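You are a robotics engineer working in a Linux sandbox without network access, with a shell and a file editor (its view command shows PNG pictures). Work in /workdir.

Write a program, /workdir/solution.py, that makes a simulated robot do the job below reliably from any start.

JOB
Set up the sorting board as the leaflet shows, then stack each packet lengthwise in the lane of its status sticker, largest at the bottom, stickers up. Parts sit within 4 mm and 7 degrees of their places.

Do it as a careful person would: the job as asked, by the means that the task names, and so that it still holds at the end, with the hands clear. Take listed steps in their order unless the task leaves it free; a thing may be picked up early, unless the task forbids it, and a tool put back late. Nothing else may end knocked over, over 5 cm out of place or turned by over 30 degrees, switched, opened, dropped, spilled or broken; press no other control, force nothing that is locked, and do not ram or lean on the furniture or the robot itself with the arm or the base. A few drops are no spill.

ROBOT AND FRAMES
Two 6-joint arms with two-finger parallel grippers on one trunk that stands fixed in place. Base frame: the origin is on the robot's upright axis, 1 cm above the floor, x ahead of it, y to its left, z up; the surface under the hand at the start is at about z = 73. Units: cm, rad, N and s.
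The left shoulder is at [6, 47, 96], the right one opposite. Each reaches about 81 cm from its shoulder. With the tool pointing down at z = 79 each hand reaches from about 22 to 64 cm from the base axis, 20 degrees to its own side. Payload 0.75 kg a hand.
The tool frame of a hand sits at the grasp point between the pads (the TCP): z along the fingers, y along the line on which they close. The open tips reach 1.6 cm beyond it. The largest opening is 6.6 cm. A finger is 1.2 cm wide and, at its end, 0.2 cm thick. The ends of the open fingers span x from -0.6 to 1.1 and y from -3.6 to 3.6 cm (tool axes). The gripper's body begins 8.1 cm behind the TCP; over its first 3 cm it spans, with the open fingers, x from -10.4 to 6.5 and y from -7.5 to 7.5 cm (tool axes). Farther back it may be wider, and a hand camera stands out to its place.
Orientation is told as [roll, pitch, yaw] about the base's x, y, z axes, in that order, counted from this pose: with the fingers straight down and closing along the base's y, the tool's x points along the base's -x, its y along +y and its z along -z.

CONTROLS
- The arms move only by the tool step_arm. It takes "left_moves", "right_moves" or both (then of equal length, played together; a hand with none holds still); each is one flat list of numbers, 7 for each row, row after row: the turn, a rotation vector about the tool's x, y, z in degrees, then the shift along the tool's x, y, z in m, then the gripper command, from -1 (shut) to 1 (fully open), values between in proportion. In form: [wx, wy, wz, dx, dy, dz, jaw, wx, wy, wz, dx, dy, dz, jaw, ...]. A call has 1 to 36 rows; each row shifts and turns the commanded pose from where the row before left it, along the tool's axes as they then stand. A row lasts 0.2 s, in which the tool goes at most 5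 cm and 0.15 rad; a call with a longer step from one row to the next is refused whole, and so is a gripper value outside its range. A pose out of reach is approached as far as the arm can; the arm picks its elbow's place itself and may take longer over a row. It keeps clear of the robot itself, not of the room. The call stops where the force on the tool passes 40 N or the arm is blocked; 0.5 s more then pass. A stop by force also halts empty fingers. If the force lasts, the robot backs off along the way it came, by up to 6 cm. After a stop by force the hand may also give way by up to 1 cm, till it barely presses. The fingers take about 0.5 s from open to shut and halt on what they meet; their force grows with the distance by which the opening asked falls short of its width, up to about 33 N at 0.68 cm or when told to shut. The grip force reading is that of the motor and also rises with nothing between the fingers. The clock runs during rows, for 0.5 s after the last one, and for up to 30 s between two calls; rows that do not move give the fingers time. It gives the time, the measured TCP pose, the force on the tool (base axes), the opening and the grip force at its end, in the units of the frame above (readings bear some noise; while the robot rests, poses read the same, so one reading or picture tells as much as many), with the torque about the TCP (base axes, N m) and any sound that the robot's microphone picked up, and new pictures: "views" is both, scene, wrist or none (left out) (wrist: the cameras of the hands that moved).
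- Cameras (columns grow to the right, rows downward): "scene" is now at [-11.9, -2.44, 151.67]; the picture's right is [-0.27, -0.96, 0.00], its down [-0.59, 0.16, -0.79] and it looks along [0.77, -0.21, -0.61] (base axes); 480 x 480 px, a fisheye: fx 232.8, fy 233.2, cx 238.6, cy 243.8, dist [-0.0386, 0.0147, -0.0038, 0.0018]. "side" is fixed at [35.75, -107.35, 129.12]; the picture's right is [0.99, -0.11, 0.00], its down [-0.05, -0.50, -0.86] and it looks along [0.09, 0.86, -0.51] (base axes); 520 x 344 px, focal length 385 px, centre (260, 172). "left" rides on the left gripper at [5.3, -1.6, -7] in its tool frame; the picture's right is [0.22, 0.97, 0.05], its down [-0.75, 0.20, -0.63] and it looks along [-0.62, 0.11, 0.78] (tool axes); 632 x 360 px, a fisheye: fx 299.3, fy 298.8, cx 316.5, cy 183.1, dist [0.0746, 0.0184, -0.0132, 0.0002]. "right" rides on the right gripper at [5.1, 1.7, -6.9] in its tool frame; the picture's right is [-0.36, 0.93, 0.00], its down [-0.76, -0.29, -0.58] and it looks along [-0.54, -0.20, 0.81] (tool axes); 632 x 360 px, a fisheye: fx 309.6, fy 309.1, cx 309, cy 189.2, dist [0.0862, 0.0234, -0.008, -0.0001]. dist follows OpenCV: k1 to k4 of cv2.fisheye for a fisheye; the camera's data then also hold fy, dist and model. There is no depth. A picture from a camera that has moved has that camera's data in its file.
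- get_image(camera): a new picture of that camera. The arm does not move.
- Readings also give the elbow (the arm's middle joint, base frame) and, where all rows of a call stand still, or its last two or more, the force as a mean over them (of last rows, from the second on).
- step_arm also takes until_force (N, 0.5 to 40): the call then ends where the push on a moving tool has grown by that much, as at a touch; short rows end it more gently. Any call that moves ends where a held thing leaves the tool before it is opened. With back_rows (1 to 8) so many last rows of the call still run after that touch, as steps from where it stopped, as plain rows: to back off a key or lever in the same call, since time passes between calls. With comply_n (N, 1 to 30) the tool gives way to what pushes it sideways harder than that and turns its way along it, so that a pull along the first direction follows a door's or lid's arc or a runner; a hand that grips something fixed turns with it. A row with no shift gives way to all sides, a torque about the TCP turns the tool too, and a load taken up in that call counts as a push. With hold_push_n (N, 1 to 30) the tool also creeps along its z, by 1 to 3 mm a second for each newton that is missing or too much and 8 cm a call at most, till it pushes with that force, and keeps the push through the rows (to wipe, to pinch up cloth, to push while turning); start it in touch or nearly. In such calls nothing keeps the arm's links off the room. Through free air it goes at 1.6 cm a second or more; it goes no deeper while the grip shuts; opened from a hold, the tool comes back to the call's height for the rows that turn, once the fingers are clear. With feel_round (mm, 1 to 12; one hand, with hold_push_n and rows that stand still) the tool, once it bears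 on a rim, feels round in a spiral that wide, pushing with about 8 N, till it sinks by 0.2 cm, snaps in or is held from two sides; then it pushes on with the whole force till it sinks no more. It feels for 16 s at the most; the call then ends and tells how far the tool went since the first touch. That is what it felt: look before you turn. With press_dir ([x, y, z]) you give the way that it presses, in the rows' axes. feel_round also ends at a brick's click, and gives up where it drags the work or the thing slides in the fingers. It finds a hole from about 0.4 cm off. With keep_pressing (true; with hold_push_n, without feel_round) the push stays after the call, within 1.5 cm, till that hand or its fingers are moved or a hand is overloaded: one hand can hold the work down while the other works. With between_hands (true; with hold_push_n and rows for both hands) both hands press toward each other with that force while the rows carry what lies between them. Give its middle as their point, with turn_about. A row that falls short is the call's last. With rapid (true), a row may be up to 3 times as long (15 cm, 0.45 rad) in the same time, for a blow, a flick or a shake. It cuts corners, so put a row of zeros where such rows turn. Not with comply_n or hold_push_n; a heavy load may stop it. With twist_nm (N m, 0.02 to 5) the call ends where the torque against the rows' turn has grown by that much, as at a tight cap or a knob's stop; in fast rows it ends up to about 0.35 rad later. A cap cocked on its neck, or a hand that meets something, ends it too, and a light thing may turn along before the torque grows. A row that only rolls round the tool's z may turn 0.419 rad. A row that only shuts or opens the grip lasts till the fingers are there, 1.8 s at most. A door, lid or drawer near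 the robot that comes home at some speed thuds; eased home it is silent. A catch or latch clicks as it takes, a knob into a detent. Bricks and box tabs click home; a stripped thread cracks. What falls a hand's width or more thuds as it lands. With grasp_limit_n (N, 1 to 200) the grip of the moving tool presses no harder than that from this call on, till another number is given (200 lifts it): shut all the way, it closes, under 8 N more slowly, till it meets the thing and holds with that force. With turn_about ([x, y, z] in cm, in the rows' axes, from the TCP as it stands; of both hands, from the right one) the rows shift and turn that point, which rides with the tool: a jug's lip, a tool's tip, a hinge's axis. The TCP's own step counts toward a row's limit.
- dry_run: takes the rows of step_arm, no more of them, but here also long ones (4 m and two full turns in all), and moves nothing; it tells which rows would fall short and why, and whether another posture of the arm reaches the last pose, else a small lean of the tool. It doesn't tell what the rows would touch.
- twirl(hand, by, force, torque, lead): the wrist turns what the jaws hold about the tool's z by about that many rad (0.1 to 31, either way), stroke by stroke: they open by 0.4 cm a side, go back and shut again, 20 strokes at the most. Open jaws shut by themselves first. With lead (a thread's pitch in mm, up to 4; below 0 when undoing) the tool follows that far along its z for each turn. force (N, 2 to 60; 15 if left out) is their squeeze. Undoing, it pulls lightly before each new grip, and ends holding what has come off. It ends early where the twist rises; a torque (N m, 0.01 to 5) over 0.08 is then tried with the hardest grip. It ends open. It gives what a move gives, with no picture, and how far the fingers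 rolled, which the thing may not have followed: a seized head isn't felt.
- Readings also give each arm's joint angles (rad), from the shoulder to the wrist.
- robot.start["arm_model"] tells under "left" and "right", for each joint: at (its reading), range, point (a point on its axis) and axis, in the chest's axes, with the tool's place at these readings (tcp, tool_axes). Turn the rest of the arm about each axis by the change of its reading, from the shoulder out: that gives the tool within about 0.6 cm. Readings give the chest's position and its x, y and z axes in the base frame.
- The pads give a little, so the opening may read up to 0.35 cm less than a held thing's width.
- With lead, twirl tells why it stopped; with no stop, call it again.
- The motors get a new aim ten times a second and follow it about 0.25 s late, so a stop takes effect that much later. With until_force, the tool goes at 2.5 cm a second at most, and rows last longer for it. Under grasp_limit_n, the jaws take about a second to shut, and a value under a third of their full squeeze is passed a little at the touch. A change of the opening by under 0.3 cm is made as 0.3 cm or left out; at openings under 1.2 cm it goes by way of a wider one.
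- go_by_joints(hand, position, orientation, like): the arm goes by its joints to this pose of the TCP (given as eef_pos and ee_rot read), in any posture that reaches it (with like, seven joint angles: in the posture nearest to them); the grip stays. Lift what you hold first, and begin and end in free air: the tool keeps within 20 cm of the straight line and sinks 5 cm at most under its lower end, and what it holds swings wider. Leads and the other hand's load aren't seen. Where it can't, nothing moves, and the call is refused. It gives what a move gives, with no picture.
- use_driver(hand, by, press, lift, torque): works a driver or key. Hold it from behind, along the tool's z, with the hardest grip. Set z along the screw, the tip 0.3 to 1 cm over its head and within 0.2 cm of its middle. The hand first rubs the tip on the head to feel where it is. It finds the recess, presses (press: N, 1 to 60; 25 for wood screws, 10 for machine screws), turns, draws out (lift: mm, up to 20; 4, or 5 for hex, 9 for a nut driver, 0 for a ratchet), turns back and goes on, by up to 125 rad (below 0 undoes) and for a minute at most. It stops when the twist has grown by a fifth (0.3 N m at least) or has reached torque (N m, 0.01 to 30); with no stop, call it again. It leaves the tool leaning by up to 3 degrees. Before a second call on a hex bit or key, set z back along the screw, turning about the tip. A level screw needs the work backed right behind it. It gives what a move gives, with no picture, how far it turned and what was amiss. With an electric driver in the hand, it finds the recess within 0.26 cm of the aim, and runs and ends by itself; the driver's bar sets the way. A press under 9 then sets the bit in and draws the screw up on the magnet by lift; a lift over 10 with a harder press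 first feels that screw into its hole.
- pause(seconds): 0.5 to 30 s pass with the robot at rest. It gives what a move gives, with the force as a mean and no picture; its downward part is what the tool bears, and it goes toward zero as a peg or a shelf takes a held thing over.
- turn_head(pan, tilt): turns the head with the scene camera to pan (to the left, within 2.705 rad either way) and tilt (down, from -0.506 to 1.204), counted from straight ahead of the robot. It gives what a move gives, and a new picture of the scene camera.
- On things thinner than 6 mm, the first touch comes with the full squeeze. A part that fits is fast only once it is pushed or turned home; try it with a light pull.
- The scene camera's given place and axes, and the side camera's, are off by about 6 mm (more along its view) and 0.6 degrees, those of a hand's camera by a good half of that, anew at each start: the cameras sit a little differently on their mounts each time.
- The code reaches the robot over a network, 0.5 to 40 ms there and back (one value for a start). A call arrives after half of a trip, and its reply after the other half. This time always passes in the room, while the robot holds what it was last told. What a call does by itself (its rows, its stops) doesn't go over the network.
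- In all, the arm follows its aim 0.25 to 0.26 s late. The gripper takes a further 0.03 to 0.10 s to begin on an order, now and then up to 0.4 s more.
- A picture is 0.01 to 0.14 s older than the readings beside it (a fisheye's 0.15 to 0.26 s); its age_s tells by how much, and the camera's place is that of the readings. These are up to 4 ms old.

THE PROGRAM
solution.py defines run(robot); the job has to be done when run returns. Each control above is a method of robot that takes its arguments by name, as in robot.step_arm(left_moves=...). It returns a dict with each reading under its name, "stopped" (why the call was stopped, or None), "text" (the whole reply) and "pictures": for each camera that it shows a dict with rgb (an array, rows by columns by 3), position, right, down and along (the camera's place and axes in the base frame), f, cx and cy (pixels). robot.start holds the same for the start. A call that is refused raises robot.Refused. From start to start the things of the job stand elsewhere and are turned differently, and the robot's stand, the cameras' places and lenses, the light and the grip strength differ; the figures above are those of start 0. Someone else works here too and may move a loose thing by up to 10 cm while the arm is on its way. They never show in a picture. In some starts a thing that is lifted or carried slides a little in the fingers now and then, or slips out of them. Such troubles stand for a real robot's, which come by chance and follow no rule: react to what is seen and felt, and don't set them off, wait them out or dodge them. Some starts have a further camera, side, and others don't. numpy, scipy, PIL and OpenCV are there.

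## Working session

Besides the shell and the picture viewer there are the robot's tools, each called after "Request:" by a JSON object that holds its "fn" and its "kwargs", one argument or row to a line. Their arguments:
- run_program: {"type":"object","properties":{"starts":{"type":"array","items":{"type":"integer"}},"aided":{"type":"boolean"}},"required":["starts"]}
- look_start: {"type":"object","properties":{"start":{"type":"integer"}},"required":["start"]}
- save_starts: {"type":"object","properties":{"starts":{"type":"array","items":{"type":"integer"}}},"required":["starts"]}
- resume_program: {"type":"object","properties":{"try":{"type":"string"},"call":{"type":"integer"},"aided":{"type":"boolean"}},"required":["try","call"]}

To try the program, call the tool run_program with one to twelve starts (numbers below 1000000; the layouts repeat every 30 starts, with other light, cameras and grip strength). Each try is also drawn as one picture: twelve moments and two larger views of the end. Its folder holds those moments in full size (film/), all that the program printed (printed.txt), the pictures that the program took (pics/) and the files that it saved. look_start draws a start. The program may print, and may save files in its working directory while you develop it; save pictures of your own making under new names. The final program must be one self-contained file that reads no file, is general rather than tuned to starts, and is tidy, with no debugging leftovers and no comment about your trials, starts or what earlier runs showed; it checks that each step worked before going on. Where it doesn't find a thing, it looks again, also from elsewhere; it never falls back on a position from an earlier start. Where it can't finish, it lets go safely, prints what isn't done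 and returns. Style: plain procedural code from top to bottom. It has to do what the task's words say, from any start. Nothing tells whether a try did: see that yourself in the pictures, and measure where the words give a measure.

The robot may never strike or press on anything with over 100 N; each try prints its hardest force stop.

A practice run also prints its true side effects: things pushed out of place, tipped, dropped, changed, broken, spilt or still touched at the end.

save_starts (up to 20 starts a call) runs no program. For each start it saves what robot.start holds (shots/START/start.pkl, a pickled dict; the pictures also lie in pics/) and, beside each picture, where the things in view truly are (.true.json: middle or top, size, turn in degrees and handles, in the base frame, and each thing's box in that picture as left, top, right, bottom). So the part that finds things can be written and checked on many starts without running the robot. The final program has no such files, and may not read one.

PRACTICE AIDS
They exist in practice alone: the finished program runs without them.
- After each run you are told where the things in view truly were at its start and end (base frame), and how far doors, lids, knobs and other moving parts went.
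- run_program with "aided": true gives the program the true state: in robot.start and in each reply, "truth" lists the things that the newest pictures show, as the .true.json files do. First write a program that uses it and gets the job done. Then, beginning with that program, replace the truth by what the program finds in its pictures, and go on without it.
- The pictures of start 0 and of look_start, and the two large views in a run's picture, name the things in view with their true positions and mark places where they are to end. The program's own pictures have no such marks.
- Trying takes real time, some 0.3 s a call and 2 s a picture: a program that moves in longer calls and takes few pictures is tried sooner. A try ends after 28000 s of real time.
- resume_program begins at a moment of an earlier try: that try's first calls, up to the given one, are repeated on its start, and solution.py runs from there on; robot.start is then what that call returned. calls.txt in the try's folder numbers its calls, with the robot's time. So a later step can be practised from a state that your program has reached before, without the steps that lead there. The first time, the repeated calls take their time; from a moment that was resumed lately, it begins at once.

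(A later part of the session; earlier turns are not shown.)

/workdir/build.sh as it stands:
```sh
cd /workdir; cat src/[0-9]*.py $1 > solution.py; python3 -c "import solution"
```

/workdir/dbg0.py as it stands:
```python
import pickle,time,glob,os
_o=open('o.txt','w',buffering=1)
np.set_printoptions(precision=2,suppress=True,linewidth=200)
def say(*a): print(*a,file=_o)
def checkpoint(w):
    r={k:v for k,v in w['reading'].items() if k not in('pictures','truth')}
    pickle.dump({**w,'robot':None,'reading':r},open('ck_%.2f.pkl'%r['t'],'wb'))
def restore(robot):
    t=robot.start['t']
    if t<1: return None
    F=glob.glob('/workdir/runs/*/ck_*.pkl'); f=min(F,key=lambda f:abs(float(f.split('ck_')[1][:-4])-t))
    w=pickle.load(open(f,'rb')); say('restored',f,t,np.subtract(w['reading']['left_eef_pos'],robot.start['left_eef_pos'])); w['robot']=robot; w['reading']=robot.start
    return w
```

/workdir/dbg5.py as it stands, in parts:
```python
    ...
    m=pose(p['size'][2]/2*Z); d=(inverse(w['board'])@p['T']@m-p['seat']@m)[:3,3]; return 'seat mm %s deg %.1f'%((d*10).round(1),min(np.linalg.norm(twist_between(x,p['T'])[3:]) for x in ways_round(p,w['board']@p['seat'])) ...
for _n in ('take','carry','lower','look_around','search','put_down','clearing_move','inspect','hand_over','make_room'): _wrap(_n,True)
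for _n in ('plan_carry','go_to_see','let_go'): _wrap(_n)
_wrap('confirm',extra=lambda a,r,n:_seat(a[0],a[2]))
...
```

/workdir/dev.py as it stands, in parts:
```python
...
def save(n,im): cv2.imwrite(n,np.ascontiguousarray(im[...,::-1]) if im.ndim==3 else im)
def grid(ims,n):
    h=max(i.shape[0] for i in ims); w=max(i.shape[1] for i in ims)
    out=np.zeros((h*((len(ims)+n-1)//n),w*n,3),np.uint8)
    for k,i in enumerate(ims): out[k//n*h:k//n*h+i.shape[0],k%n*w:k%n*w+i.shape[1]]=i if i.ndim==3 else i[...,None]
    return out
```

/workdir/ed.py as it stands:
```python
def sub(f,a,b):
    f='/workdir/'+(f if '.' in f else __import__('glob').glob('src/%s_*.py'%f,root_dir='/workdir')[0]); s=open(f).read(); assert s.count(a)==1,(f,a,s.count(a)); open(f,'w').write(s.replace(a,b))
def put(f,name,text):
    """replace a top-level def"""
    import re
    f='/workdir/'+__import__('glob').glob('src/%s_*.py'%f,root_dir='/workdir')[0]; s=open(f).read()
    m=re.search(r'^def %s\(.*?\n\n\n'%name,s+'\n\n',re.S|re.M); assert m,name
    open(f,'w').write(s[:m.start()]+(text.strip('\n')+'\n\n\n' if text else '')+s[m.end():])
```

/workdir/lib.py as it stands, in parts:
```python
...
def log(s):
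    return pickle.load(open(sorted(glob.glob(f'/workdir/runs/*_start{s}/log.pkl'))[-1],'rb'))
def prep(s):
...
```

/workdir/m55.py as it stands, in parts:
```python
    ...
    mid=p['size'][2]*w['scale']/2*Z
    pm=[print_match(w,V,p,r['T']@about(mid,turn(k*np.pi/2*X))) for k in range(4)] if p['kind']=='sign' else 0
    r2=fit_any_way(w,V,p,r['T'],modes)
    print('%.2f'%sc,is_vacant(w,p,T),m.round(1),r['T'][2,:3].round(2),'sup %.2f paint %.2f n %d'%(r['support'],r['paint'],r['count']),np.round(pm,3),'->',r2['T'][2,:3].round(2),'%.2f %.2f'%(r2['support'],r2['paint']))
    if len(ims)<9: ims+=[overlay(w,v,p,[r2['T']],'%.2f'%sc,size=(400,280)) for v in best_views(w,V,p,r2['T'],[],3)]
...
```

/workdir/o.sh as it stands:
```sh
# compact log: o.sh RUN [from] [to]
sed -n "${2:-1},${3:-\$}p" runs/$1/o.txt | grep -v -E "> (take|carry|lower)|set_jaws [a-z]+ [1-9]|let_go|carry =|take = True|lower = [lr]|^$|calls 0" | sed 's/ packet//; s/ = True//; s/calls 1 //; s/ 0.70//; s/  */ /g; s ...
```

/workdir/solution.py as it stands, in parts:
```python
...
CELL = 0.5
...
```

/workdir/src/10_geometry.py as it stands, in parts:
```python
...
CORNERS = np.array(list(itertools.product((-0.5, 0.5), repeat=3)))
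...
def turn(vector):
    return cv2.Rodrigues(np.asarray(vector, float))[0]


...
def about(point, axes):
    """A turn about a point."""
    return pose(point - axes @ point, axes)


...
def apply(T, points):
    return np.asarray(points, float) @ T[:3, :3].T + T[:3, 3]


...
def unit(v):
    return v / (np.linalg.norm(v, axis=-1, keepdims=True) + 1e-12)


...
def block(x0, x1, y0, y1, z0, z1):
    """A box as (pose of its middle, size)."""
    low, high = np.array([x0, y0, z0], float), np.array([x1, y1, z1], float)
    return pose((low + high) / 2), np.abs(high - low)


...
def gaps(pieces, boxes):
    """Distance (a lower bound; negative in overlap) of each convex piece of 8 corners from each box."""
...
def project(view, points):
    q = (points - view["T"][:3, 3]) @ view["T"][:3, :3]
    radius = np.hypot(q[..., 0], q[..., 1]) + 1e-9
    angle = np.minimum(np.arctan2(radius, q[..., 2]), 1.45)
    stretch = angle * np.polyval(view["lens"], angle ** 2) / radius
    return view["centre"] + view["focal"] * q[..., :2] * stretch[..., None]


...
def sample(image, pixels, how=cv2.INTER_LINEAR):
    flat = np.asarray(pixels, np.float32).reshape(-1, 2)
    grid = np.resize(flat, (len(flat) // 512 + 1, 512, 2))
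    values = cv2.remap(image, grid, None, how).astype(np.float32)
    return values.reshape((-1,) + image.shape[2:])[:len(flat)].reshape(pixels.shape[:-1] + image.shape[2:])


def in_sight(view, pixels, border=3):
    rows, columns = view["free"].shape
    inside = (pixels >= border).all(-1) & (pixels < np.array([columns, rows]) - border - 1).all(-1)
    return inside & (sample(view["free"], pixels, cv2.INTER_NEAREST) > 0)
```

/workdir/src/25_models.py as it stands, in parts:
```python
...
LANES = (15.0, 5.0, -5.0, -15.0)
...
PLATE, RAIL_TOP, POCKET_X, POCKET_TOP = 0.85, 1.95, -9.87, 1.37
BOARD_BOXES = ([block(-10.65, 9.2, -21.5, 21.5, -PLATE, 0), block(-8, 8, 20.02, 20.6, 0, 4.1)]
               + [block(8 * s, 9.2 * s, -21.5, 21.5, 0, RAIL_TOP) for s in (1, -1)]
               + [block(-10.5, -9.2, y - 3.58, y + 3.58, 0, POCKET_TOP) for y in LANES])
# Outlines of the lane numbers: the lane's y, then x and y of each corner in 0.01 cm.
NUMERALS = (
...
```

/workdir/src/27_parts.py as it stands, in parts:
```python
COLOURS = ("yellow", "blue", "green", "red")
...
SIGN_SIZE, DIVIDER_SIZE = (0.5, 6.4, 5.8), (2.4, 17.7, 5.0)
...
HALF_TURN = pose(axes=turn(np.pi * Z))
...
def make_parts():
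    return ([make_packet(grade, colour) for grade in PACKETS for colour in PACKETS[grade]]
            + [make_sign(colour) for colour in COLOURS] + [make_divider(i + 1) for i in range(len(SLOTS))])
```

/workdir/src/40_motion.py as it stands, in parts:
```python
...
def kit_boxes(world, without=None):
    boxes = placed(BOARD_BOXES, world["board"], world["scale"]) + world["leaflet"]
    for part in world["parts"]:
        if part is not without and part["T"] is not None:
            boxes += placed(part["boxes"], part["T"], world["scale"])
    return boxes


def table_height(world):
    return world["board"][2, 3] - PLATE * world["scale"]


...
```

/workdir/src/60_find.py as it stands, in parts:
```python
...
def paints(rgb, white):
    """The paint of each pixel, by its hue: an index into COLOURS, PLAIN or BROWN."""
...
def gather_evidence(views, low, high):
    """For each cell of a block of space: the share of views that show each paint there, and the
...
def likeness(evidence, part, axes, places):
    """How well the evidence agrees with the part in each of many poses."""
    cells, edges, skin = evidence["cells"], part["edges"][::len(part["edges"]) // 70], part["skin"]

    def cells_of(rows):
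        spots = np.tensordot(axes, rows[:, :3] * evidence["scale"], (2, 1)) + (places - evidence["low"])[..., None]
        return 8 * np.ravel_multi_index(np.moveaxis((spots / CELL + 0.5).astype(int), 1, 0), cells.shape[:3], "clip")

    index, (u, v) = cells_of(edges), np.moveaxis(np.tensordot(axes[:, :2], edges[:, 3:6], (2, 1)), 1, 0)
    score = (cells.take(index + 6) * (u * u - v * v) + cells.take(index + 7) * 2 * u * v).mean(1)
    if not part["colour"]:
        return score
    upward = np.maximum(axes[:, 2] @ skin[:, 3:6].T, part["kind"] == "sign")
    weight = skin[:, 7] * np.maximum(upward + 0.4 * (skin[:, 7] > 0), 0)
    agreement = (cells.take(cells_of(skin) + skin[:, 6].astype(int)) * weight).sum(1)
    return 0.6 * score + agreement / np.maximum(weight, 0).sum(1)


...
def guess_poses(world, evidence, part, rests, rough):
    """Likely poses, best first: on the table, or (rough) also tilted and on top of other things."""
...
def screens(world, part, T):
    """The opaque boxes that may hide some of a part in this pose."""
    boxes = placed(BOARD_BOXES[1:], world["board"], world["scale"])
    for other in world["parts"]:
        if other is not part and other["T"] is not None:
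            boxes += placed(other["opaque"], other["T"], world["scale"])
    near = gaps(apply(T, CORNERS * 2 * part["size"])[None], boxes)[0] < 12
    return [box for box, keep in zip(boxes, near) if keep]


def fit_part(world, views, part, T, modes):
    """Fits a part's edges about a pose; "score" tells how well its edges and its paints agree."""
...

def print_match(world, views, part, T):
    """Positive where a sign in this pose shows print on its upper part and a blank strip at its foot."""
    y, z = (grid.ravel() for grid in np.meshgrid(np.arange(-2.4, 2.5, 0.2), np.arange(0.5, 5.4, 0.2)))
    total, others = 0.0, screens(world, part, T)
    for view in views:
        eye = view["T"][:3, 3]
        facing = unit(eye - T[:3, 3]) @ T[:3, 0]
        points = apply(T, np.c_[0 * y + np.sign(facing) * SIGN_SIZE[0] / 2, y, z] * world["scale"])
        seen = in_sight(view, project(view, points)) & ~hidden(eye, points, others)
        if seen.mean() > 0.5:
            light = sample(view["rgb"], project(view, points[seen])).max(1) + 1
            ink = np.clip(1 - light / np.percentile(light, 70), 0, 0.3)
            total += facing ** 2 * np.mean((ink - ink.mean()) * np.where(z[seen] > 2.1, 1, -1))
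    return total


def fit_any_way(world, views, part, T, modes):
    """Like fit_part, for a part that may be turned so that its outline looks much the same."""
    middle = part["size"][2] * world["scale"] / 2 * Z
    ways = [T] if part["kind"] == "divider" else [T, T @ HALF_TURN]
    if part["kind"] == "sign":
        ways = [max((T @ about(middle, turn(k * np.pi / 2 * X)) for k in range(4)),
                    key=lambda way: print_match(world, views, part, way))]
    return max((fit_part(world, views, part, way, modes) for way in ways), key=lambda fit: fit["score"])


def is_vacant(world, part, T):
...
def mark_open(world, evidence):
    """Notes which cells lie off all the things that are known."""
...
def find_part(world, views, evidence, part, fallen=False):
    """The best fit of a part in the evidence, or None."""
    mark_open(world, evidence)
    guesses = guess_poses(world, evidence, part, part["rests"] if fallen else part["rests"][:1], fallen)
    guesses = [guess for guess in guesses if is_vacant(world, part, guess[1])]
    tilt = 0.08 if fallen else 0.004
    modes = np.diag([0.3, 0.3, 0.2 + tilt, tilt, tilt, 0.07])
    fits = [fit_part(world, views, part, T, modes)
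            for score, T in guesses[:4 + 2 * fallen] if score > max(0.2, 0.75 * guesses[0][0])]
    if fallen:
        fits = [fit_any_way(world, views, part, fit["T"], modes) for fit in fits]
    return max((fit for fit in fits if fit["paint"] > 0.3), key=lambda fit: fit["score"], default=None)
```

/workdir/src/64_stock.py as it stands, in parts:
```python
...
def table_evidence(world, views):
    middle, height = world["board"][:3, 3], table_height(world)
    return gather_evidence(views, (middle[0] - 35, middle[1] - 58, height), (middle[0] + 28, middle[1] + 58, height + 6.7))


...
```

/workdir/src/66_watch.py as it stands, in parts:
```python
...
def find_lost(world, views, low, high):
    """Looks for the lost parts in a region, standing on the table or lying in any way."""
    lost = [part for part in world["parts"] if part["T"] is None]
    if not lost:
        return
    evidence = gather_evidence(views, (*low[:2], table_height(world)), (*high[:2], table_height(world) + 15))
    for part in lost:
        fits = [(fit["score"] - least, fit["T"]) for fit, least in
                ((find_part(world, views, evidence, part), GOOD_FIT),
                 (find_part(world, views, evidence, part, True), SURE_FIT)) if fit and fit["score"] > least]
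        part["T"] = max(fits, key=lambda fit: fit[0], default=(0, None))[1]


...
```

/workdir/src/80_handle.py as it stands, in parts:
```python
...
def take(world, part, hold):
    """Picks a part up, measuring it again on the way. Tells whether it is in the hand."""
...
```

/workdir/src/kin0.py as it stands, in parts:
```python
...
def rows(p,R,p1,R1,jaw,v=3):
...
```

View /workdir/v/a.png

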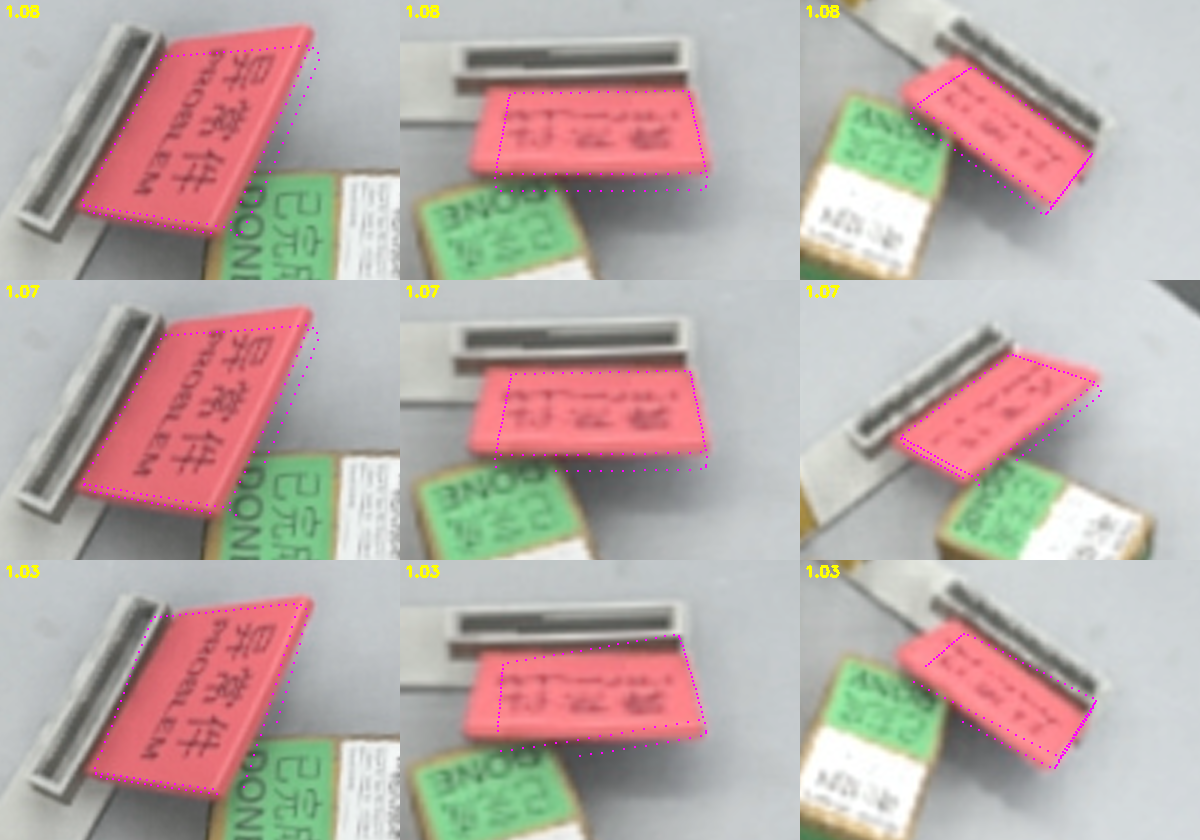

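```bash
cd /workdir && cat > e1.py <<'EOF'
from ed import *
put('60','print_match','''
def print_match(world, views, part, T):
    """Positive where a sign in this pose shows print on its upper part and none on the strip at its foot."""
    y, z = np.meshgrid(np.arange(-2.8, 2.9, 0.15), np.arange(0.3, 5.5, 0.15))
    total, weight = 0.0, 0.1
    for view in views:
        facing = unit(view["T"][:3, 3] - T[:3, 3]) @ T[:3, 0]
        face = np.dstack([0 * y + np.sign(facing) * SIGN_SIZE[0] / 2, y, z])
        pixels = project(view, apply(T, face * world["scale"]))
        painted = in_sight(view, pixels) & (sample(view["paint"], pixels, 0) == COLOURS.index(part["colour"]))
        seen = cv2.erode(cv2.dilate(np.uint8(painted), np.ones((5, 5))), np.ones((9, 9))) > 0
        if seen.mean() > 0.25:
            light = sample(view["rgb"], pixels[seen]).max(1) + 1
            ink = np.clip(0.96 - light / np.percentile(light, 75), 0, 0.2)
            total += facing ** 2 * (ink @ np.where(z[seen] > 1.9, 1, -2.5)) / (ink.sum() + 2)
            weight += facing ** 2
    return total / weight
''')
put('60','fit_any_way','''
def fit_any_way(world, views, part, T, modes):
    """Like fit_part, for a part that may be turned so that its outline looks much the same."""
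    if part["kind"] != "sign":
        return max((fit_part(world, views, part, way, modes) for way in (T, T @ HALF_TURN)), key=lambda fit: fit["score"])
    quarter = about(part["size"][2] * world["scale"] / 2 * Z, turn(np.pi / 2 * X))
    fits = [fit_part(world, views, part, way, modes) for way in (T, T @ quarter)]
    fits += [{**fit, "T": fit["T"] @ quarter @ quarter} for fit in fits]
    return max(fits, key=lambda fit: fit["score"] + 0.15 * print_match(world, views, part, fit["T"]))
''')
EOF
python3 e1.py && python3 m55.py 017_start38/lost_383 && python3 m55.py 017_start38/lost_466
```

```text
table 73.01261636942543 5
1.08 True [ 73.1 -50.6  75.3] [-0.83  0.    0.56] sup 0.54 paint 1.00 n 611 [-0.431 -0.096 -0.017 -0.035] -> [-0.83 -0.   -0.56] 0.53 1.00
1.07 True [ 73.  -50.6  75.4] [ 0.83  0.   -0.56] sup 0.54 paint 1.00 n 611 [ 0.002 -0.097 -0.569  0.008] -> [ 0.83  0.   -0.56] 0.54 1.00
1.03 True [ 73.2 -50.9  74.9] [-0.85  0.52 -0.09] sup 0.44 paint 0.87 n 601 [-0.241  0.004  0.161 -0.446] -> [-0.86 -0.   -0.52] 0.49 0.95
1.02 True [ 73.3 -50.6  75.2] [ 0.87 -0.02 -0.49] sup 0.51 paint 0.95 n 612 [ 0.152 -0.169 -0.835  0.046] -> [ 0.87 -0.01 -0.49] 0.51 0.95
1.01 True [ 73.2 -50.8  74.5] [-0.84 -0.54  0.01] sup 0.44 paint 0.83 n 591 [ 0.066  0.083 -0.114  0.049] -> [-0.83  0.   -0.56] 0.54 1.00
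1.00 True [ 72.4 -50.7  75.8] [-0.86 -0.    0.51] sup 0.50 paint 0.76 n 611 [ 0.121 -0.088 -0.089 -0.022] -> [-0.83  0.01  0.56] 0.51 0.94
0.91 True [ 72.7 -50.6  75.7] [-0.86  0.02 -0.51] sup 0.50 paint 0.95 n 612 [ 0.22  -0.002 -0.81  -0.136] -> [-0.83 -0.   -0.56] 0.53 1.00
0.91 True [ 73.4 -50.6  75.1] [-0.87 -0.01  0.49] sup 0.51 paint 0.98 n 612 [-0.851 -0.16   0.148  0.035] -> [-0.87  0.01 -0.49] 0.51 0.98
0.91 True [ 72.9 -50.6  75.5] [0.87 0.02 0.49] sup 0.47 paint 0.96 n 612 [-0.722  0.006  0.224 -0.101] -> [ 0.83  0.   -0.56] 0.53 1.00
0.90 True [ 72.9 -50.3  76. ] [-0.92 -0.39 -0.1 ] sup 0.34 paint 0.79 n 630 [-0.133 -0.049 -0.058 -0.076] -> [-0.91  0.05 -0.41] 0.45 0.89
0.89 True [ 73.1 -50.7  75.2] [ 0.86 -0.51  0.02] sup 0.37 paint 0.88 n 604 [-0.225 -0.603  0.101  0.05 ] -> [ 0.85  0.   -0.52] 0.49 0.95
0.88 True [ 73.1 -50.4  75.8] [-0.8   0.58 -0.17] sup 0.41 paint 0.94 n 630 [-0.134  0.086  0.153 -0.575] -> [-0.83 -0.01 -0.56] 0.54 1.00
table 73.01261636942543 5
0.70 False [ 54.8 -27.2  77.9] [-0.17 -0.36 -0.92] sup 0.45 paint 0.84 n 514 [-0.135 -0.183  0.034  0.005] -> [-0.    0.26  0.97] 0.66 0.78
0.70 False [ 54.  -39.1  74.6] [ 0.84  0.49 -0.24] sup 0.31 paint 0.00 n 302 [-0.214  0.695  0.415 -0.143] -> [ 0.87 -0.27 -0.41] 0.29 0.00
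0.70 False [ 53.6 -39.3  75.1] [ 0.8   0.43 -0.41] sup 0.30 paint 0.08 n 271 [ 0.774  0.148 -0.293 -0.038] -> [ 0.76  0.52 -0.38] 0.29 0.07
0.69 False [ 55.  -25.6  77.8] [ 0.27  0.74 -0.61] sup 0.43 paint 0.68 n 520 [ 0.355  0.171 -0.321 -0.031] -> [ 0.25  0.81 -0.54] 0.44 0.69
0.69 False [ 54.2 -39.8  76.2] [ 0.9  -0.18 -0.41] sup 0.31 paint 0.38 n 367 [ 0.123  0.493 -0.179  0.165] -> [ 0.82  0.54 -0.17] 0.38 0.27
0.69 False [ 54.1 -39.   75. ] [-0.89  0.46  0.01] sup 0.32 paint 0.00 n 324 [-0.031  0.679  0.224 -0.341] -> [-0.86  0.09 -0.5 ] 0.30 0.00
0.69 False [ 53.8 -39.4  76.2] [-0.67  0.65 -0.35] sup 0.28 paint 0.45 n 386 [-0.034  0.26   0.073 -0.116] -> [-0.63 -0.39 -0.67] 0.28 0.40
0.69 False [ 55.4 -26.6  76.8] [ 0.22  0.14 -0.96] sup 0.49 paint 0.85 n 420 [-0.29   0.115  0.026 -0.222] -> [ 0.2  -0.18  0.96] 0.50 0.80
0.68 False [ 55.2 -26.6  77.3] [ 0.24 -0.97 -0.  ] sup 0.50 paint 0.85 n 441 [ 0.094 -0.371 -0.173 -0.124] -> [ 0.21 -0.98 -0.01] 0.50 0.84
0.68 False [ 54.  -39.4  75.3] [-0.82  0.55  0.19] sup 0.37 paint 0.27 n 316 [-0.294 -0.136  0.8    0.069] -> [-0.81 -0.57 -0.17] 0.38 0.17
0.68 True [ 55.1 -27.2  77.4] [-0.19  0.94 -0.28] sup 0.52 paint 0.86 n 451 [ 0.036 -0.251 -0.196 -0.003] -> [-0.01  0.26  0.97] 0.66 0.78
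0.68 False [ 55.3 -26.5  76.9] [-0.2  -0.98  0.04] sup 0.49 paint 0.80 n 426 [-0.244 -0.095  0.172 -0.251] -> [-0.16  0.99 -0.02] 0.49 0.84
```

View /workdir/v/a.png

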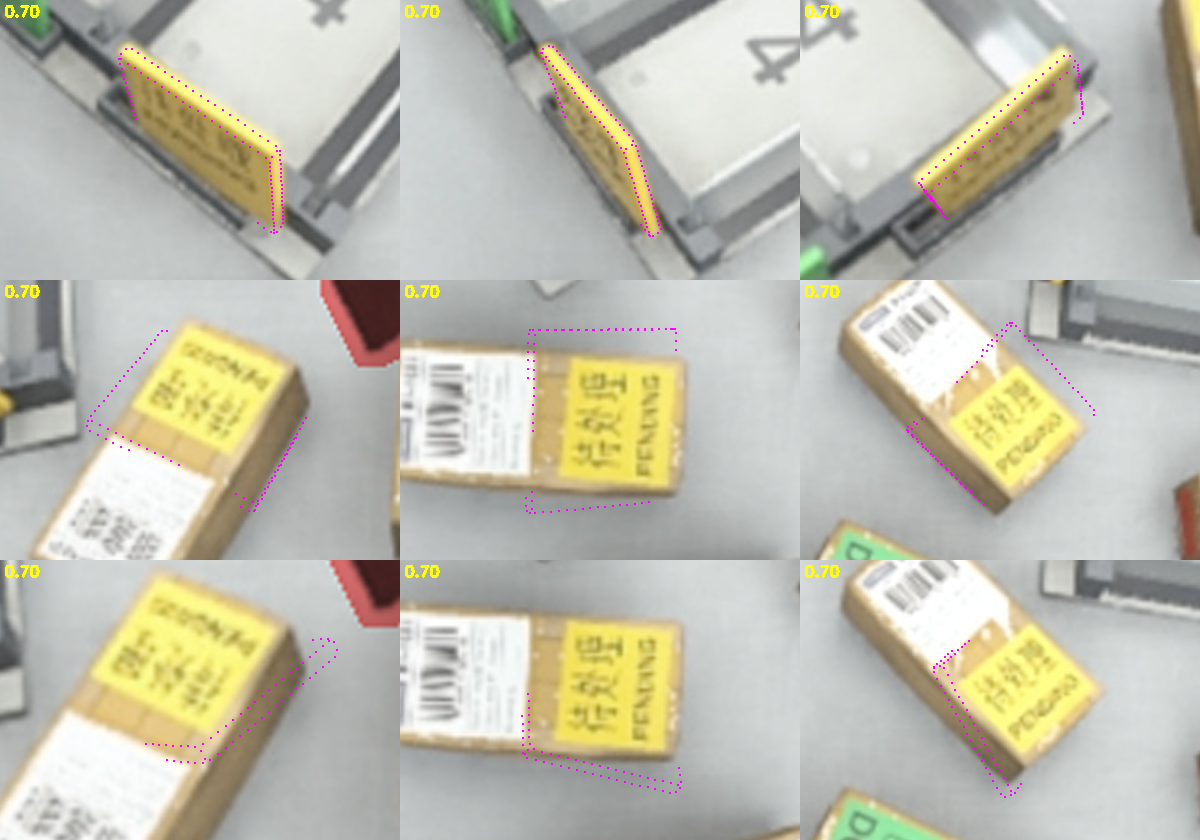

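```bash
cd /workdir && cat > m56.py <<'EOF'
from lib import *
import sys
ims=[]
for f in sys.argv[1:]:
    L=pickle.load(open('runs/'+f+'.pkl','rb')); w=L['w']; V=[{**v,**{k:cv2.imdecode(v[k],-1) for k in('rgb','free')}} for v in L['views']]
    for v in V: v['paint']=paints(v['rgb'],w['arms'][v['hand']]['white'])
    for p,q in zip(w['parts'],make_parts()): p.update({k:v for k,v in q.items() if k not in p or k in('edges','skin','boxes','opaque','rests')})
    p=[p for p in w['parts'] if p['T'] is None][0]
    ev=gather_evidence(V,(*L['low'][:2],table_height(w)),(*L['high'][:2],table_height(w)+15))
    mark_open(w,ev); G=guess_poses(w,ev,p,p['rests'],True)
    modes=np.diag([0.3,0.3,0.28,.08,.08,0.07])
    T=fit_any_way(w,V,p,fit_part(w,V,p,G[0][1],modes)['T'],modes)['T']; print(T,w['scale'])
    for v in V:
        facing=unit(v['T'][:3,3]-T[:3,3])@T[:3,0]
        y,z=np.meshgrid(np.arange(-4,4,.035),np.arange(6.8,-1,-.035))
        px=project(v,apply(T,np.dstack([0*y+np.sign(facing)*.25,y,z])*w['scale'])); im=np.ascontiguousarray(sample(v['rgb'],px).astype(np.uint8)); im[np.abs(z-1.9)<.02]=0; im[np.abs(z)<.02]=0; im[np.abs(z-5.8)<.02]=0
        cv2.putText(im,'%.2f %.2f'%(facing,print_match(w,[v],p,T)),(4,16),0,.5,(0,0,0),2); ims.append(im)
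save('v/a.png',grid(ims,5))
EOF
python3 m56.py 017_start38/lost_383 017_start38/lost_466
```

```text
[[ -0.556  -0.088   0.827  70.514]
 [ -0.052   0.996   0.072 -50.854]
 [ -0.83   -0.003  -0.558  77.012]
 [  0.      0.      0.      1.   ]] 1.044915529844509
[[ -0.995   0.099  -0.032  54.602]
 [ -0.104  -0.96    0.26  -28.256]
 [ -0.005   0.262   0.965  74.744]
 [  0.      0.      0.      1.   ]] 1.044915529844509
```

View /workdir/v/a.png

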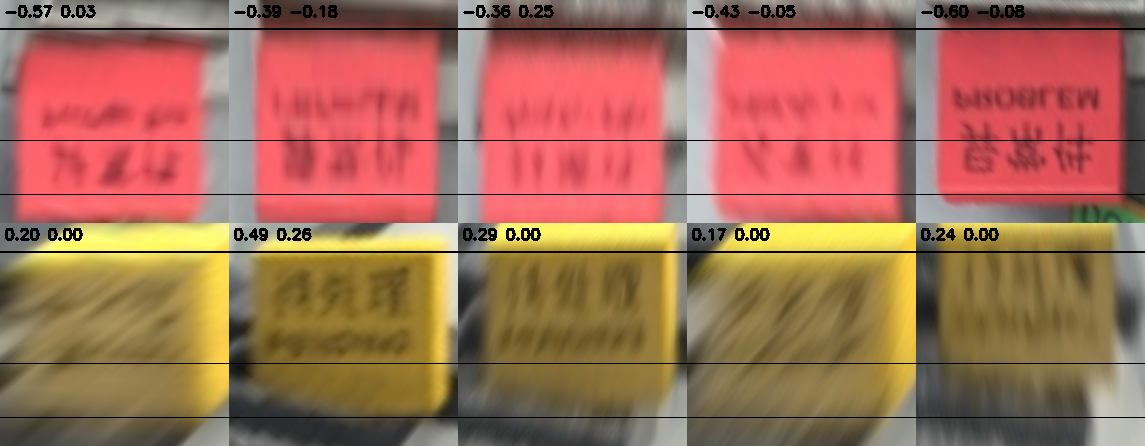

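```bash
cd /workdir && cat > e1.py <<'EOF'
from ed import *
sub('60','''        if seen.mean() > 0.25:
            light = sample(view["rgb"], pixels[seen]).max(1) + 1
            ink = np.clip(0.96 - light / np.percentile(light, 75), 0, 0.2)
            total += facing ** 2 * (ink @ np.where(z[seen] > 1.9, 1, -2.5)) / (ink.sum() + 2)
            weight += facing ** 2
''','''        light = np.log(sample(view["rgb"], pixels).mean(2) + 10)
        ink = np.clip(cv2.morphologyEx(light, cv2.MORPH_BLACKHAT, np.ones((7, 7)))[seen] - 0.02, 0, 0.1)
        total += facing ** 2 * (ink @ np.where(z[seen] > 1.9, 1, -2.5))
        weight += facing ** 2 * ink.sum()
''')
EOF
python3 e1.py && python3 m55.py 017_start38/lost_383 && python3 m55.py 017_start38/lost_466
```

```text
table 73.01261636942543 5
1.08 True [ 73.1 -50.6  75.3] [-0.83  0.    0.56] sup 0.54 paint 1.00 n 611 [ 0.278 -0.115 -0.231 -0.088] -> [-0.83  0.    0.56] 0.53 1.00
1.07 True [ 73.  -50.6  75.4] [ 0.83  0.   -0.56] sup 0.54 paint 1.00 n 611 [-0.274 -0.099  0.249 -0.058] -> [ 0.83 -0.    0.56] 0.54 1.00
1.03 True [ 73.2 -50.9  74.9] [-0.85  0.52 -0.09] sup 0.44 paint 0.87 n 601 [-0.077 -0.209 -0.003  0.22 ] -> [-0.86  0.    0.52] 0.49 0.95
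1.02 True [ 73.3 -50.6  75.2] [ 0.87 -0.02 -0.49] sup 0.51 paint 0.95 n 612 [-0.214 -0.141  0.013 -0.064] -> [0.87 0.01 0.49] 0.51 0.95
1.01 True [ 73.2 -50.8  74.5] [-0.84 -0.54  0.01] sup 0.44 paint 0.83 n 591 [-0.037  0.379 -0.039 -0.119] -> [-0.83 -0.    0.56] 0.54 1.00
1.00 True [ 72.4 -50.7  75.8] [-0.86 -0.    0.51] sup 0.50 paint 0.76 n 611 [ 0.219 -0.122  0.107 -0.076] -> [-0.83  0.01  0.56] 0.51 0.94
0.91 True [ 72.7 -50.6  75.7] [-0.86  0.02 -0.51] sup 0.50 paint 0.95 n 612 [-0.156 -0.06   0.115 -0.148] -> [-0.83  0.    0.56] 0.53 1.00
0.91 True [ 73.4 -50.6  75.1] [-0.87 -0.01  0.49] sup 0.51 paint 0.98 n 612 [ 0.001 -0.131 -0.215 -0.056] -> [-0.87 -0.01  0.49] 0.51 0.98
0.91 True [ 72.9 -50.6  75.5] [0.87 0.02 0.49] sup 0.47 paint 0.96 n 612 [ 0.165 -0.061 -0.1   -0.108] -> [ 0.83 -0.    0.56] 0.53 1.00
0.90 True [ 72.9 -50.3  76. ] [-0.92 -0.39 -0.1 ] sup 0.34 paint 0.79 n 630 [-0.147  0.359 -0.001 -0.429] -> [-0.91 -0.05  0.41] 0.45 0.89
0.89 True [ 73.1 -50.7  75.2] [ 0.86 -0.51  0.02] sup 0.37 paint 0.88 n 604 [-0.091  0.136 -0.071 -0.179] -> [ 0.85 -0.    0.52] 0.49 0.95
0.88 True [ 73.1 -50.4  75.8] [-0.8   0.58 -0.17] sup 0.41 paint 0.94 n 630 [-0.138 -0.369  0.121  0.099] -> [-0.83  0.01  0.56] 0.54 1.00
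table 73.01261636942543 5
0.70 False [ 54.8 -27.2  77.9] [-0.17 -0.36 -0.92] sup 0.45 paint 0.84 n 514 [-0.265 -0.061  0.277 -0.097] -> [-0.    0.26  0.97] 0.66 0.78
0.70 False [ 54.  -39.1  74.6] [ 0.84  0.49 -0.24] sup 0.31 paint 0.00 n 302 [-0.187  0.695  0.487 -0.243] -> [ 0.87 -0.27 -0.41] 0.29 0.00
0.70 False [ 53.6 -39.3  75.1] [ 0.8   0.43 -0.41] sup 0.30 paint 0.08 n 271 [ 0.805  0.209 -0.372 -0.075] -> [ 0.76  0.52 -0.38] 0.29 0.07
0.69 False [ 55.  -25.6  77.8] [ 0.27  0.74 -0.61] sup 0.43 paint 0.68 n 520 [ 0.395 -0.018 -0.216  0.326] -> [ 0.25  0.81 -0.54] 0.44 0.69
0.69 False [ 54.2 -39.8  76.2] [ 0.9  -0.18 -0.41] sup 0.31 paint 0.38 n 367 [ 0.131  0.499 -0.162  0.204] -> [ 0.82  0.54 -0.17] 0.38 0.27
0.69 False [ 54.1 -39.   75. ] [-0.89  0.46  0.01] sup 0.32 paint 0.00 n 324 [-0.013  0.683  0.297 -0.312] -> [-0.86  0.09 -0.5 ] 0.30 0.00
0.69 False [ 53.8 -39.4  76.2] [-0.67  0.65 -0.35] sup 0.28 paint 0.45 n 386 [-0.06   0.285  0.145 -0.122] -> [-0.63 -0.39 -0.67] 0.28 0.40
0.69 False [ 55.4 -26.6  76.8] [ 0.22  0.14 -0.96] sup 0.49 paint 0.85 n 420 [-0.471  0.009  0.255 -0.116] -> [ 0.2  -0.18  0.96] 0.50 0.80
0.68 False [ 55.2 -26.6  77.3] [ 0.24 -0.97 -0.  ] sup 0.50 paint 0.85 n 441 [-0.018 -0.337 -0.163 -0.234] -> [ 0.21 -0.98 -0.01] 0.50 0.84
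0.68 False [ 54.  -39.4  75.3] [-0.82  0.55  0.19] sup 0.37 paint 0.27 n 316 [-0.406 -0.046  0.851  0.047] -> [-0.81 -0.57 -0.17] 0.38 0.17
0.68 True [ 55.1 -27.2  77.4] [-0.19  0.94 -0.28] sup 0.52 paint 0.86 n 451 [-0.055 -0.391 -0.089  0.179] -> [-0.01  0.26  0.97] 0.66 0.78
0.68 False [ 55.3 -26.5  76.9] [-0.2  -0.98  0.04] sup 0.49 paint 0.80 n 426 [-0.105  0.019  0.052 -0.369] -> [-0.18  0.18  0.97] 0.49 0.81
```

```bash
cd /workdir && cat > e1.py <<'EOF'
from ed import *
sub('25','''BOARD_BOXES = ([block(-10.65, 9.2, -21.5, 21.5, -PLATE, 0), block(-8, 8, 20.02, 20.6, 0, 4.1)]
               + [block(8 * s, 9.2 * s, -21.5, 21.5, 0, RAIL_TOP) for s in (1, -1)]
               + [block(-10.5, -9.2, y - 3.58, y + 3.58, 0, POCKET_TOP) for y in LANES])
''','''# The pockets for the signs, the two rails, the wall and the plate.
BOARD_BOXES = ([block(-10.5, -9.2, y - 3.58, y + 3.58, 0, POCKET_TOP) for y in LANES]
               + [block(8 * s, 9.2 * s, -21.5, 21.5, 0, RAIL_TOP) for s in (1, -1)]
               + [block(-8, 8, 20.02, 20.6, 0, 4.1), block(-10.65, 9.2, -21.5, 21.5, -PLATE, 0)])
''')
sub('60','BOARD_BOXES[1:]','BOARD_BOXES[:-1]')
put('60','is_vacant','''
def is_vacant(world, part, T, slack):
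    """Whether the part in this pose cuts no deeper than that into anything but a pocket."""
    core = apply(T, (CORNERS * [1, 0.85, 1] + Z / 2) * part["size"] * world["scale"])
    return gaps(core[None], kit_boxes(world, part)[len(LANES):]).min() > -slack
''')
sub('60','is_vacant(world, part, guess[1])]','is_vacant(world, part, guess[1], 0.9)]')
sub('60','''    return max((fit for fit in fits if fit["paint"] > 0.3), key=lambda fit: fit["score"], default=None)''',
'''    fits = [fit for fit in fits if fit["paint"] > 0.3 and is_vacant(world, part, fit["T"], 0.45)]
    return max(fits, key=lambda fit: fit["score"], default=None)''')
sub('60','''    def cells_of(rows):
        spots = np.tensordot(axes, rows[:, :3] * evidence["scale"], (2, 1)) + (places - evidence["low"])[..., None]
        return 8 * np.ravel_multi_index(np.moveaxis((spots / CELL + 0.5).astype(int), 1, 0), cells.shape[:3], "clip")

    index, (u, v) = cells_of(edges), np.moveaxis(np.tensordot(axes[:, :2], edges[:, 3:6], (2, 1)), 1, 0)
    score = (cells.take(index + 6) * (u * u - v * v) + cells.take(index + 7) * 2 * u * v).mean(1)
''','''    def cells_of(rows, origins=places):
        spots = np.tensordot(axes, rows[:, :3] * evidence["scale"], (2, 1)) + (origins - evidence["low"])[..., None]
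        return np.ravel_multi_index(np.moveaxis((spots / CELL + 0.5).astype(int), 1, 0), cells.shape[:3], "clip")

    index, (u, v) = 8 * cells_of(edges), np.moveaxis(np.tensordot(axes[:, :2], edges[:, 3:6], (2, 1)), 1, 0)
    score = (cells.take(index + 6) * (u * u - v * v) + cells.take(index + 7) * 2 * u * v).mean(1)
    score -= 0.5 * ~evidence["open"].take(cells_of(part["size"] * [Z / 2], places + CELL * Z)[:, 0])
''')
sub('60','cells.take(cells_of(skin) + skin','cells.take(8 * cells_of(skin) + skin')
sub('66','''        fits = [(fit["score"] - least, fit["T"]) for fit, least in''','''        fits = [(fit["score"] - 0.4 * least, fit["T"]) for fit, least in''')
EOF
python3 e1.py && python3 m54.py 017_start38/lost_383 017_start38/lost_466 017_start36/lost_663; ls runs/*/lost_* runs/*/log.pkl; cat m11.py
```

```text
017_start38/lost_383 red sign [ 75.5 -50.4  73.7] up [ 0.83 -0.    0.56] sup 0.54 paint 1.00 ('right', 'right', True, 'w 0.5 roll 0 c 1.6') 5+1s
017_start38/lost_466 yellow sign [ 54.6 -28.2  74.7] up [ 0.01 -0.26  0.97] sup 0.66 paint 0.79 ('right', 'right', True, 'w 0.5 roll 0 c 2.6') 3+0s
017_start36/lost_663 small blue packet [31.8 -1.2 73.5] up [ 0. -0.  1.] sup 0.60 paint 0.72 ('right', 'right', True, 'w 4.2 roll 0 c 0.8') 5+1s
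runs/004_start0/log.pkl
runs/005_start1/log.pkl
runs/005_start14/log.pkl
runs/005_start5/log.pkl
runs/006_start3/log.pkl
runs/006_start6/log.pkl
runs/007_start2/log.pkl
runs/007_start8/log.pkl
runs/008_start4/log.pkl
runs/008_start6/log.pkl
runs/016_start31/lost_437.pkl
runs/016_start32/lost_378.pkl
runs/017_start34/lost_269.pkl
runs/017_start34/lost_294.pkl
runs/017_start36/lost_574.pkl
runs/017_start36/lost_663.pkl
runs/017_start38/lost_383.pkl
runs/017_start38/lost_466.pkl
from lib import *
import sys
for s in map(int,sys.argv[1:]):
    L,w,V=prep(s); w['parts']=make_parts(); t0=time.time()
    c=w['board'][:3,3]; ev=gather_evidence(V,(c[0]-36,c[1]-58,table_height(w)),(c[0]+28,c[1]+58,table_height(w)+6.7)); print('start',s,time.time()-t0)
    for p in w['parts']:
        t0=time.time(); f=find_part(w,V,ev,p)
        if f is None: print(p['name'],None); continue
        p['T']=f['T']; print('%-22s'%p['name'],f['T'][:2,3].round(1),'z %.2f yaw %.0f like %.2f sup %.2f paint %.2f n %d  %.1fs'%(f['T'][2,3]-table_height(w),heading(f['T'])/DEG,f['likeness'],f['support'],f['paint'],f['count'],time.time()-t0))
    pickle.dump(w,open(f'world{s}.pkl','wb'))
    C=ev['cells'][::-1,::-1]; pal=np.array([(255,255,0),(0,100,255),(0,200,0),(255,0,0),(90,90,90),(170,110,40)])
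    im=[(C[:,:,i,:6]@pal).astype(np.uint8) for i in (6,9)]+[(np.linalg.norm(C[:,:,i,6:],axis=-1)*255).astype(np.uint8) for i in (0,10)]
    save('v/a.png',cv2.resize(grid(im,2),None,fx=3,fy=3,interpolation=0))
```

View /workdir/v/a.png

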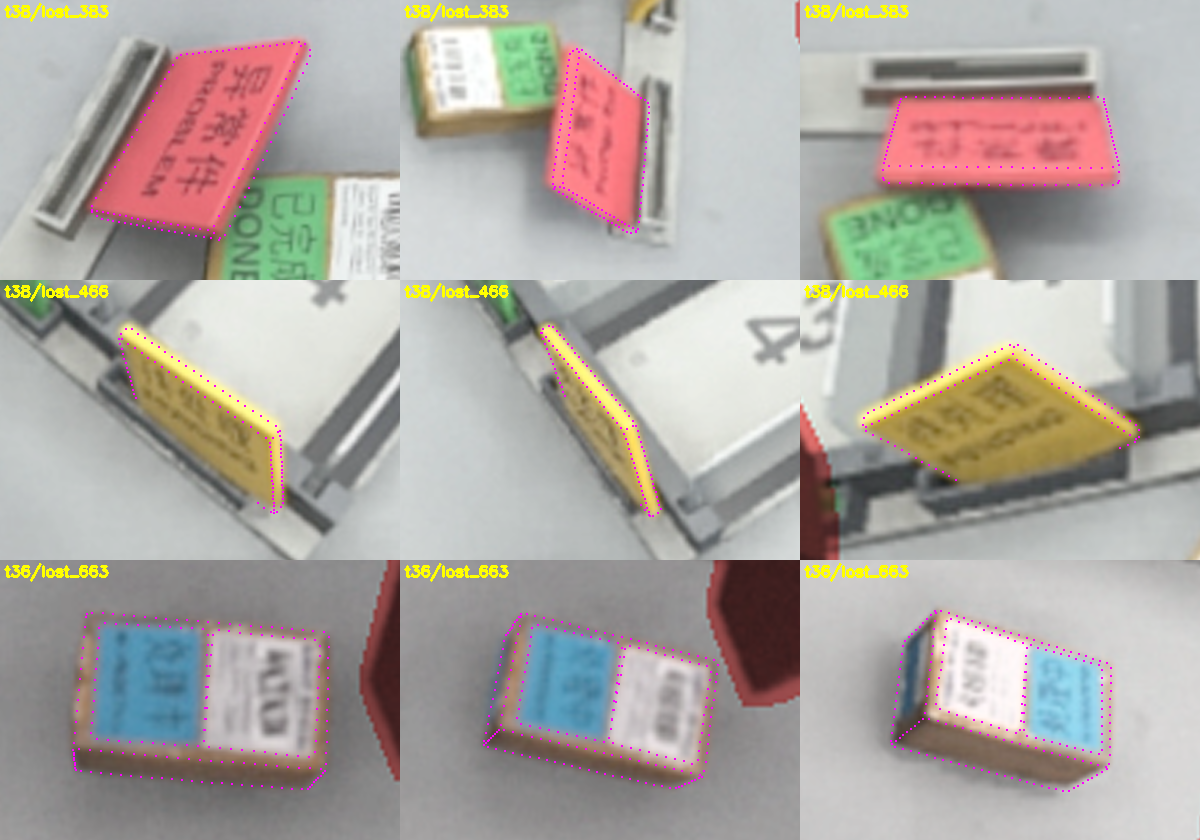

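```bash
cd /workdir && python3 m54.py 016_start31/lost_437 016_start32/lost_378 017_start34/lost_269 017_start34/lost_294 017_start36/lost_574; cat > m57.py <<'EOF'
from lib import *
import sys
for s in map(int,sys.argv[1:]):
    L,w,V=prep(s); w['parts']=make_parts(); t0=time.time(); w.setdefault('leaflet',[]); w.setdefault('random',np.random.default_rng(1))
    ev=table_evidence(w,V); out=[]
    for p in w['parts']:
        f=find_part(w,V,ev,p)
        if f: p['T']=f['T']
        out.append('%.2f'%f['score'] if f else 'None')
    print(s,*out,'%.0fs'%(time.time()-t0))
EOF
python3 m57.py 2 4 6 8
```

```text
016_start31/lost_437 large yellow packet [ 32.1 -10.8  74. ] up [-0.01  0.    1.  ] sup 0.62 paint 0.93 ('left', 'left', True, 'w 5.3 roll 0 c 2.2') 8+1s
016_start32/lost_378 large green packet [37.2 16.2 73.3] up [0. 0. 1.] sup 0.56 paint 0.96 ('left', 'left', False, 'w 5.5 roll 0 c 4.2') 6+2s
017_start34/lost_269 red sign LOST
2 0.56 0.52 0.56 0.59 0.61 0.54 0.53 0.66 0.44 0.44 0.56 0.34 0.60 0.39 0.54 0.58 0.51 0.49 0.46 18s
4 0.60 0.69 0.56 0.59 0.66 0.61 0.53 0.63 0.44 0.57 0.66 0.42 0.46 0.53 0.53 0.63 0.59 0.53 0.52 18s
6 0.48 0.47 0.52 0.57 0.58 0.60 0.58 0.48 0.46 0.35 0.56 0.54 0.56 0.72 0.53 0.54 0.50 0.50 0.49 20s
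8 0.52 0.48 0.49 0.56 0.50 0.55 0.53 0.55 0.41 0.40 0.57 0.67 0.50 0.54 0.53 0.62 0.56 0.54 0.51 20sTraceback (most recent call last):
  File "/workdir/m54.py", line 11, in <module>
    print(f,p['name'],'LOST'); ims+=[overlay(w,v,p,[pose(p['lost_at']*[1,1,0]+Z*table_height(w))],'lost',size=(400,280),zoom=1.2) for v in V[:3]]; continue
                                                         ~~~~~~~~~~~~^~~~~~~~
TypeError: can't multiply sequence by non-int of type 'NoneType'
```

```bash
cd /workdir && python3 m54.py 017_start34/lost_294 017_start36/lost_574; sed -i "s/'hand_over','make_room')/'hand_over','deliver')/; s/for _n in ('plan_carry','go_to_see','let_go')/for _n in ('plan_carry','go_to_see','let_go','pinch')/" dbg5.py && sed -i 's/> (take|carry|lower)|/> (take|carry|lower|deliver)|deliver = True|pinch.*True|/' o.sh && sh build.sh "dbg0.py dbg5.py" && cp -r src bak/src_018
```

```text
017_start34/lost_294 red sign [ 60.5 -35.9  75.3] up [ 0.01 -0.    1.  ] sup 0.67 paint 1.00 ('right', 'right', True, 'w 0.5 roll 0 c 0.4') 7+1s
017_start36/lost_574 small red packet [34.5  7.6 73.7] up [ 0. -0.  1.] sup 0.60 paint 0.95 ('right', 'right', True, 'w 4.3 roll 0 c 1.0') 5+1s
```

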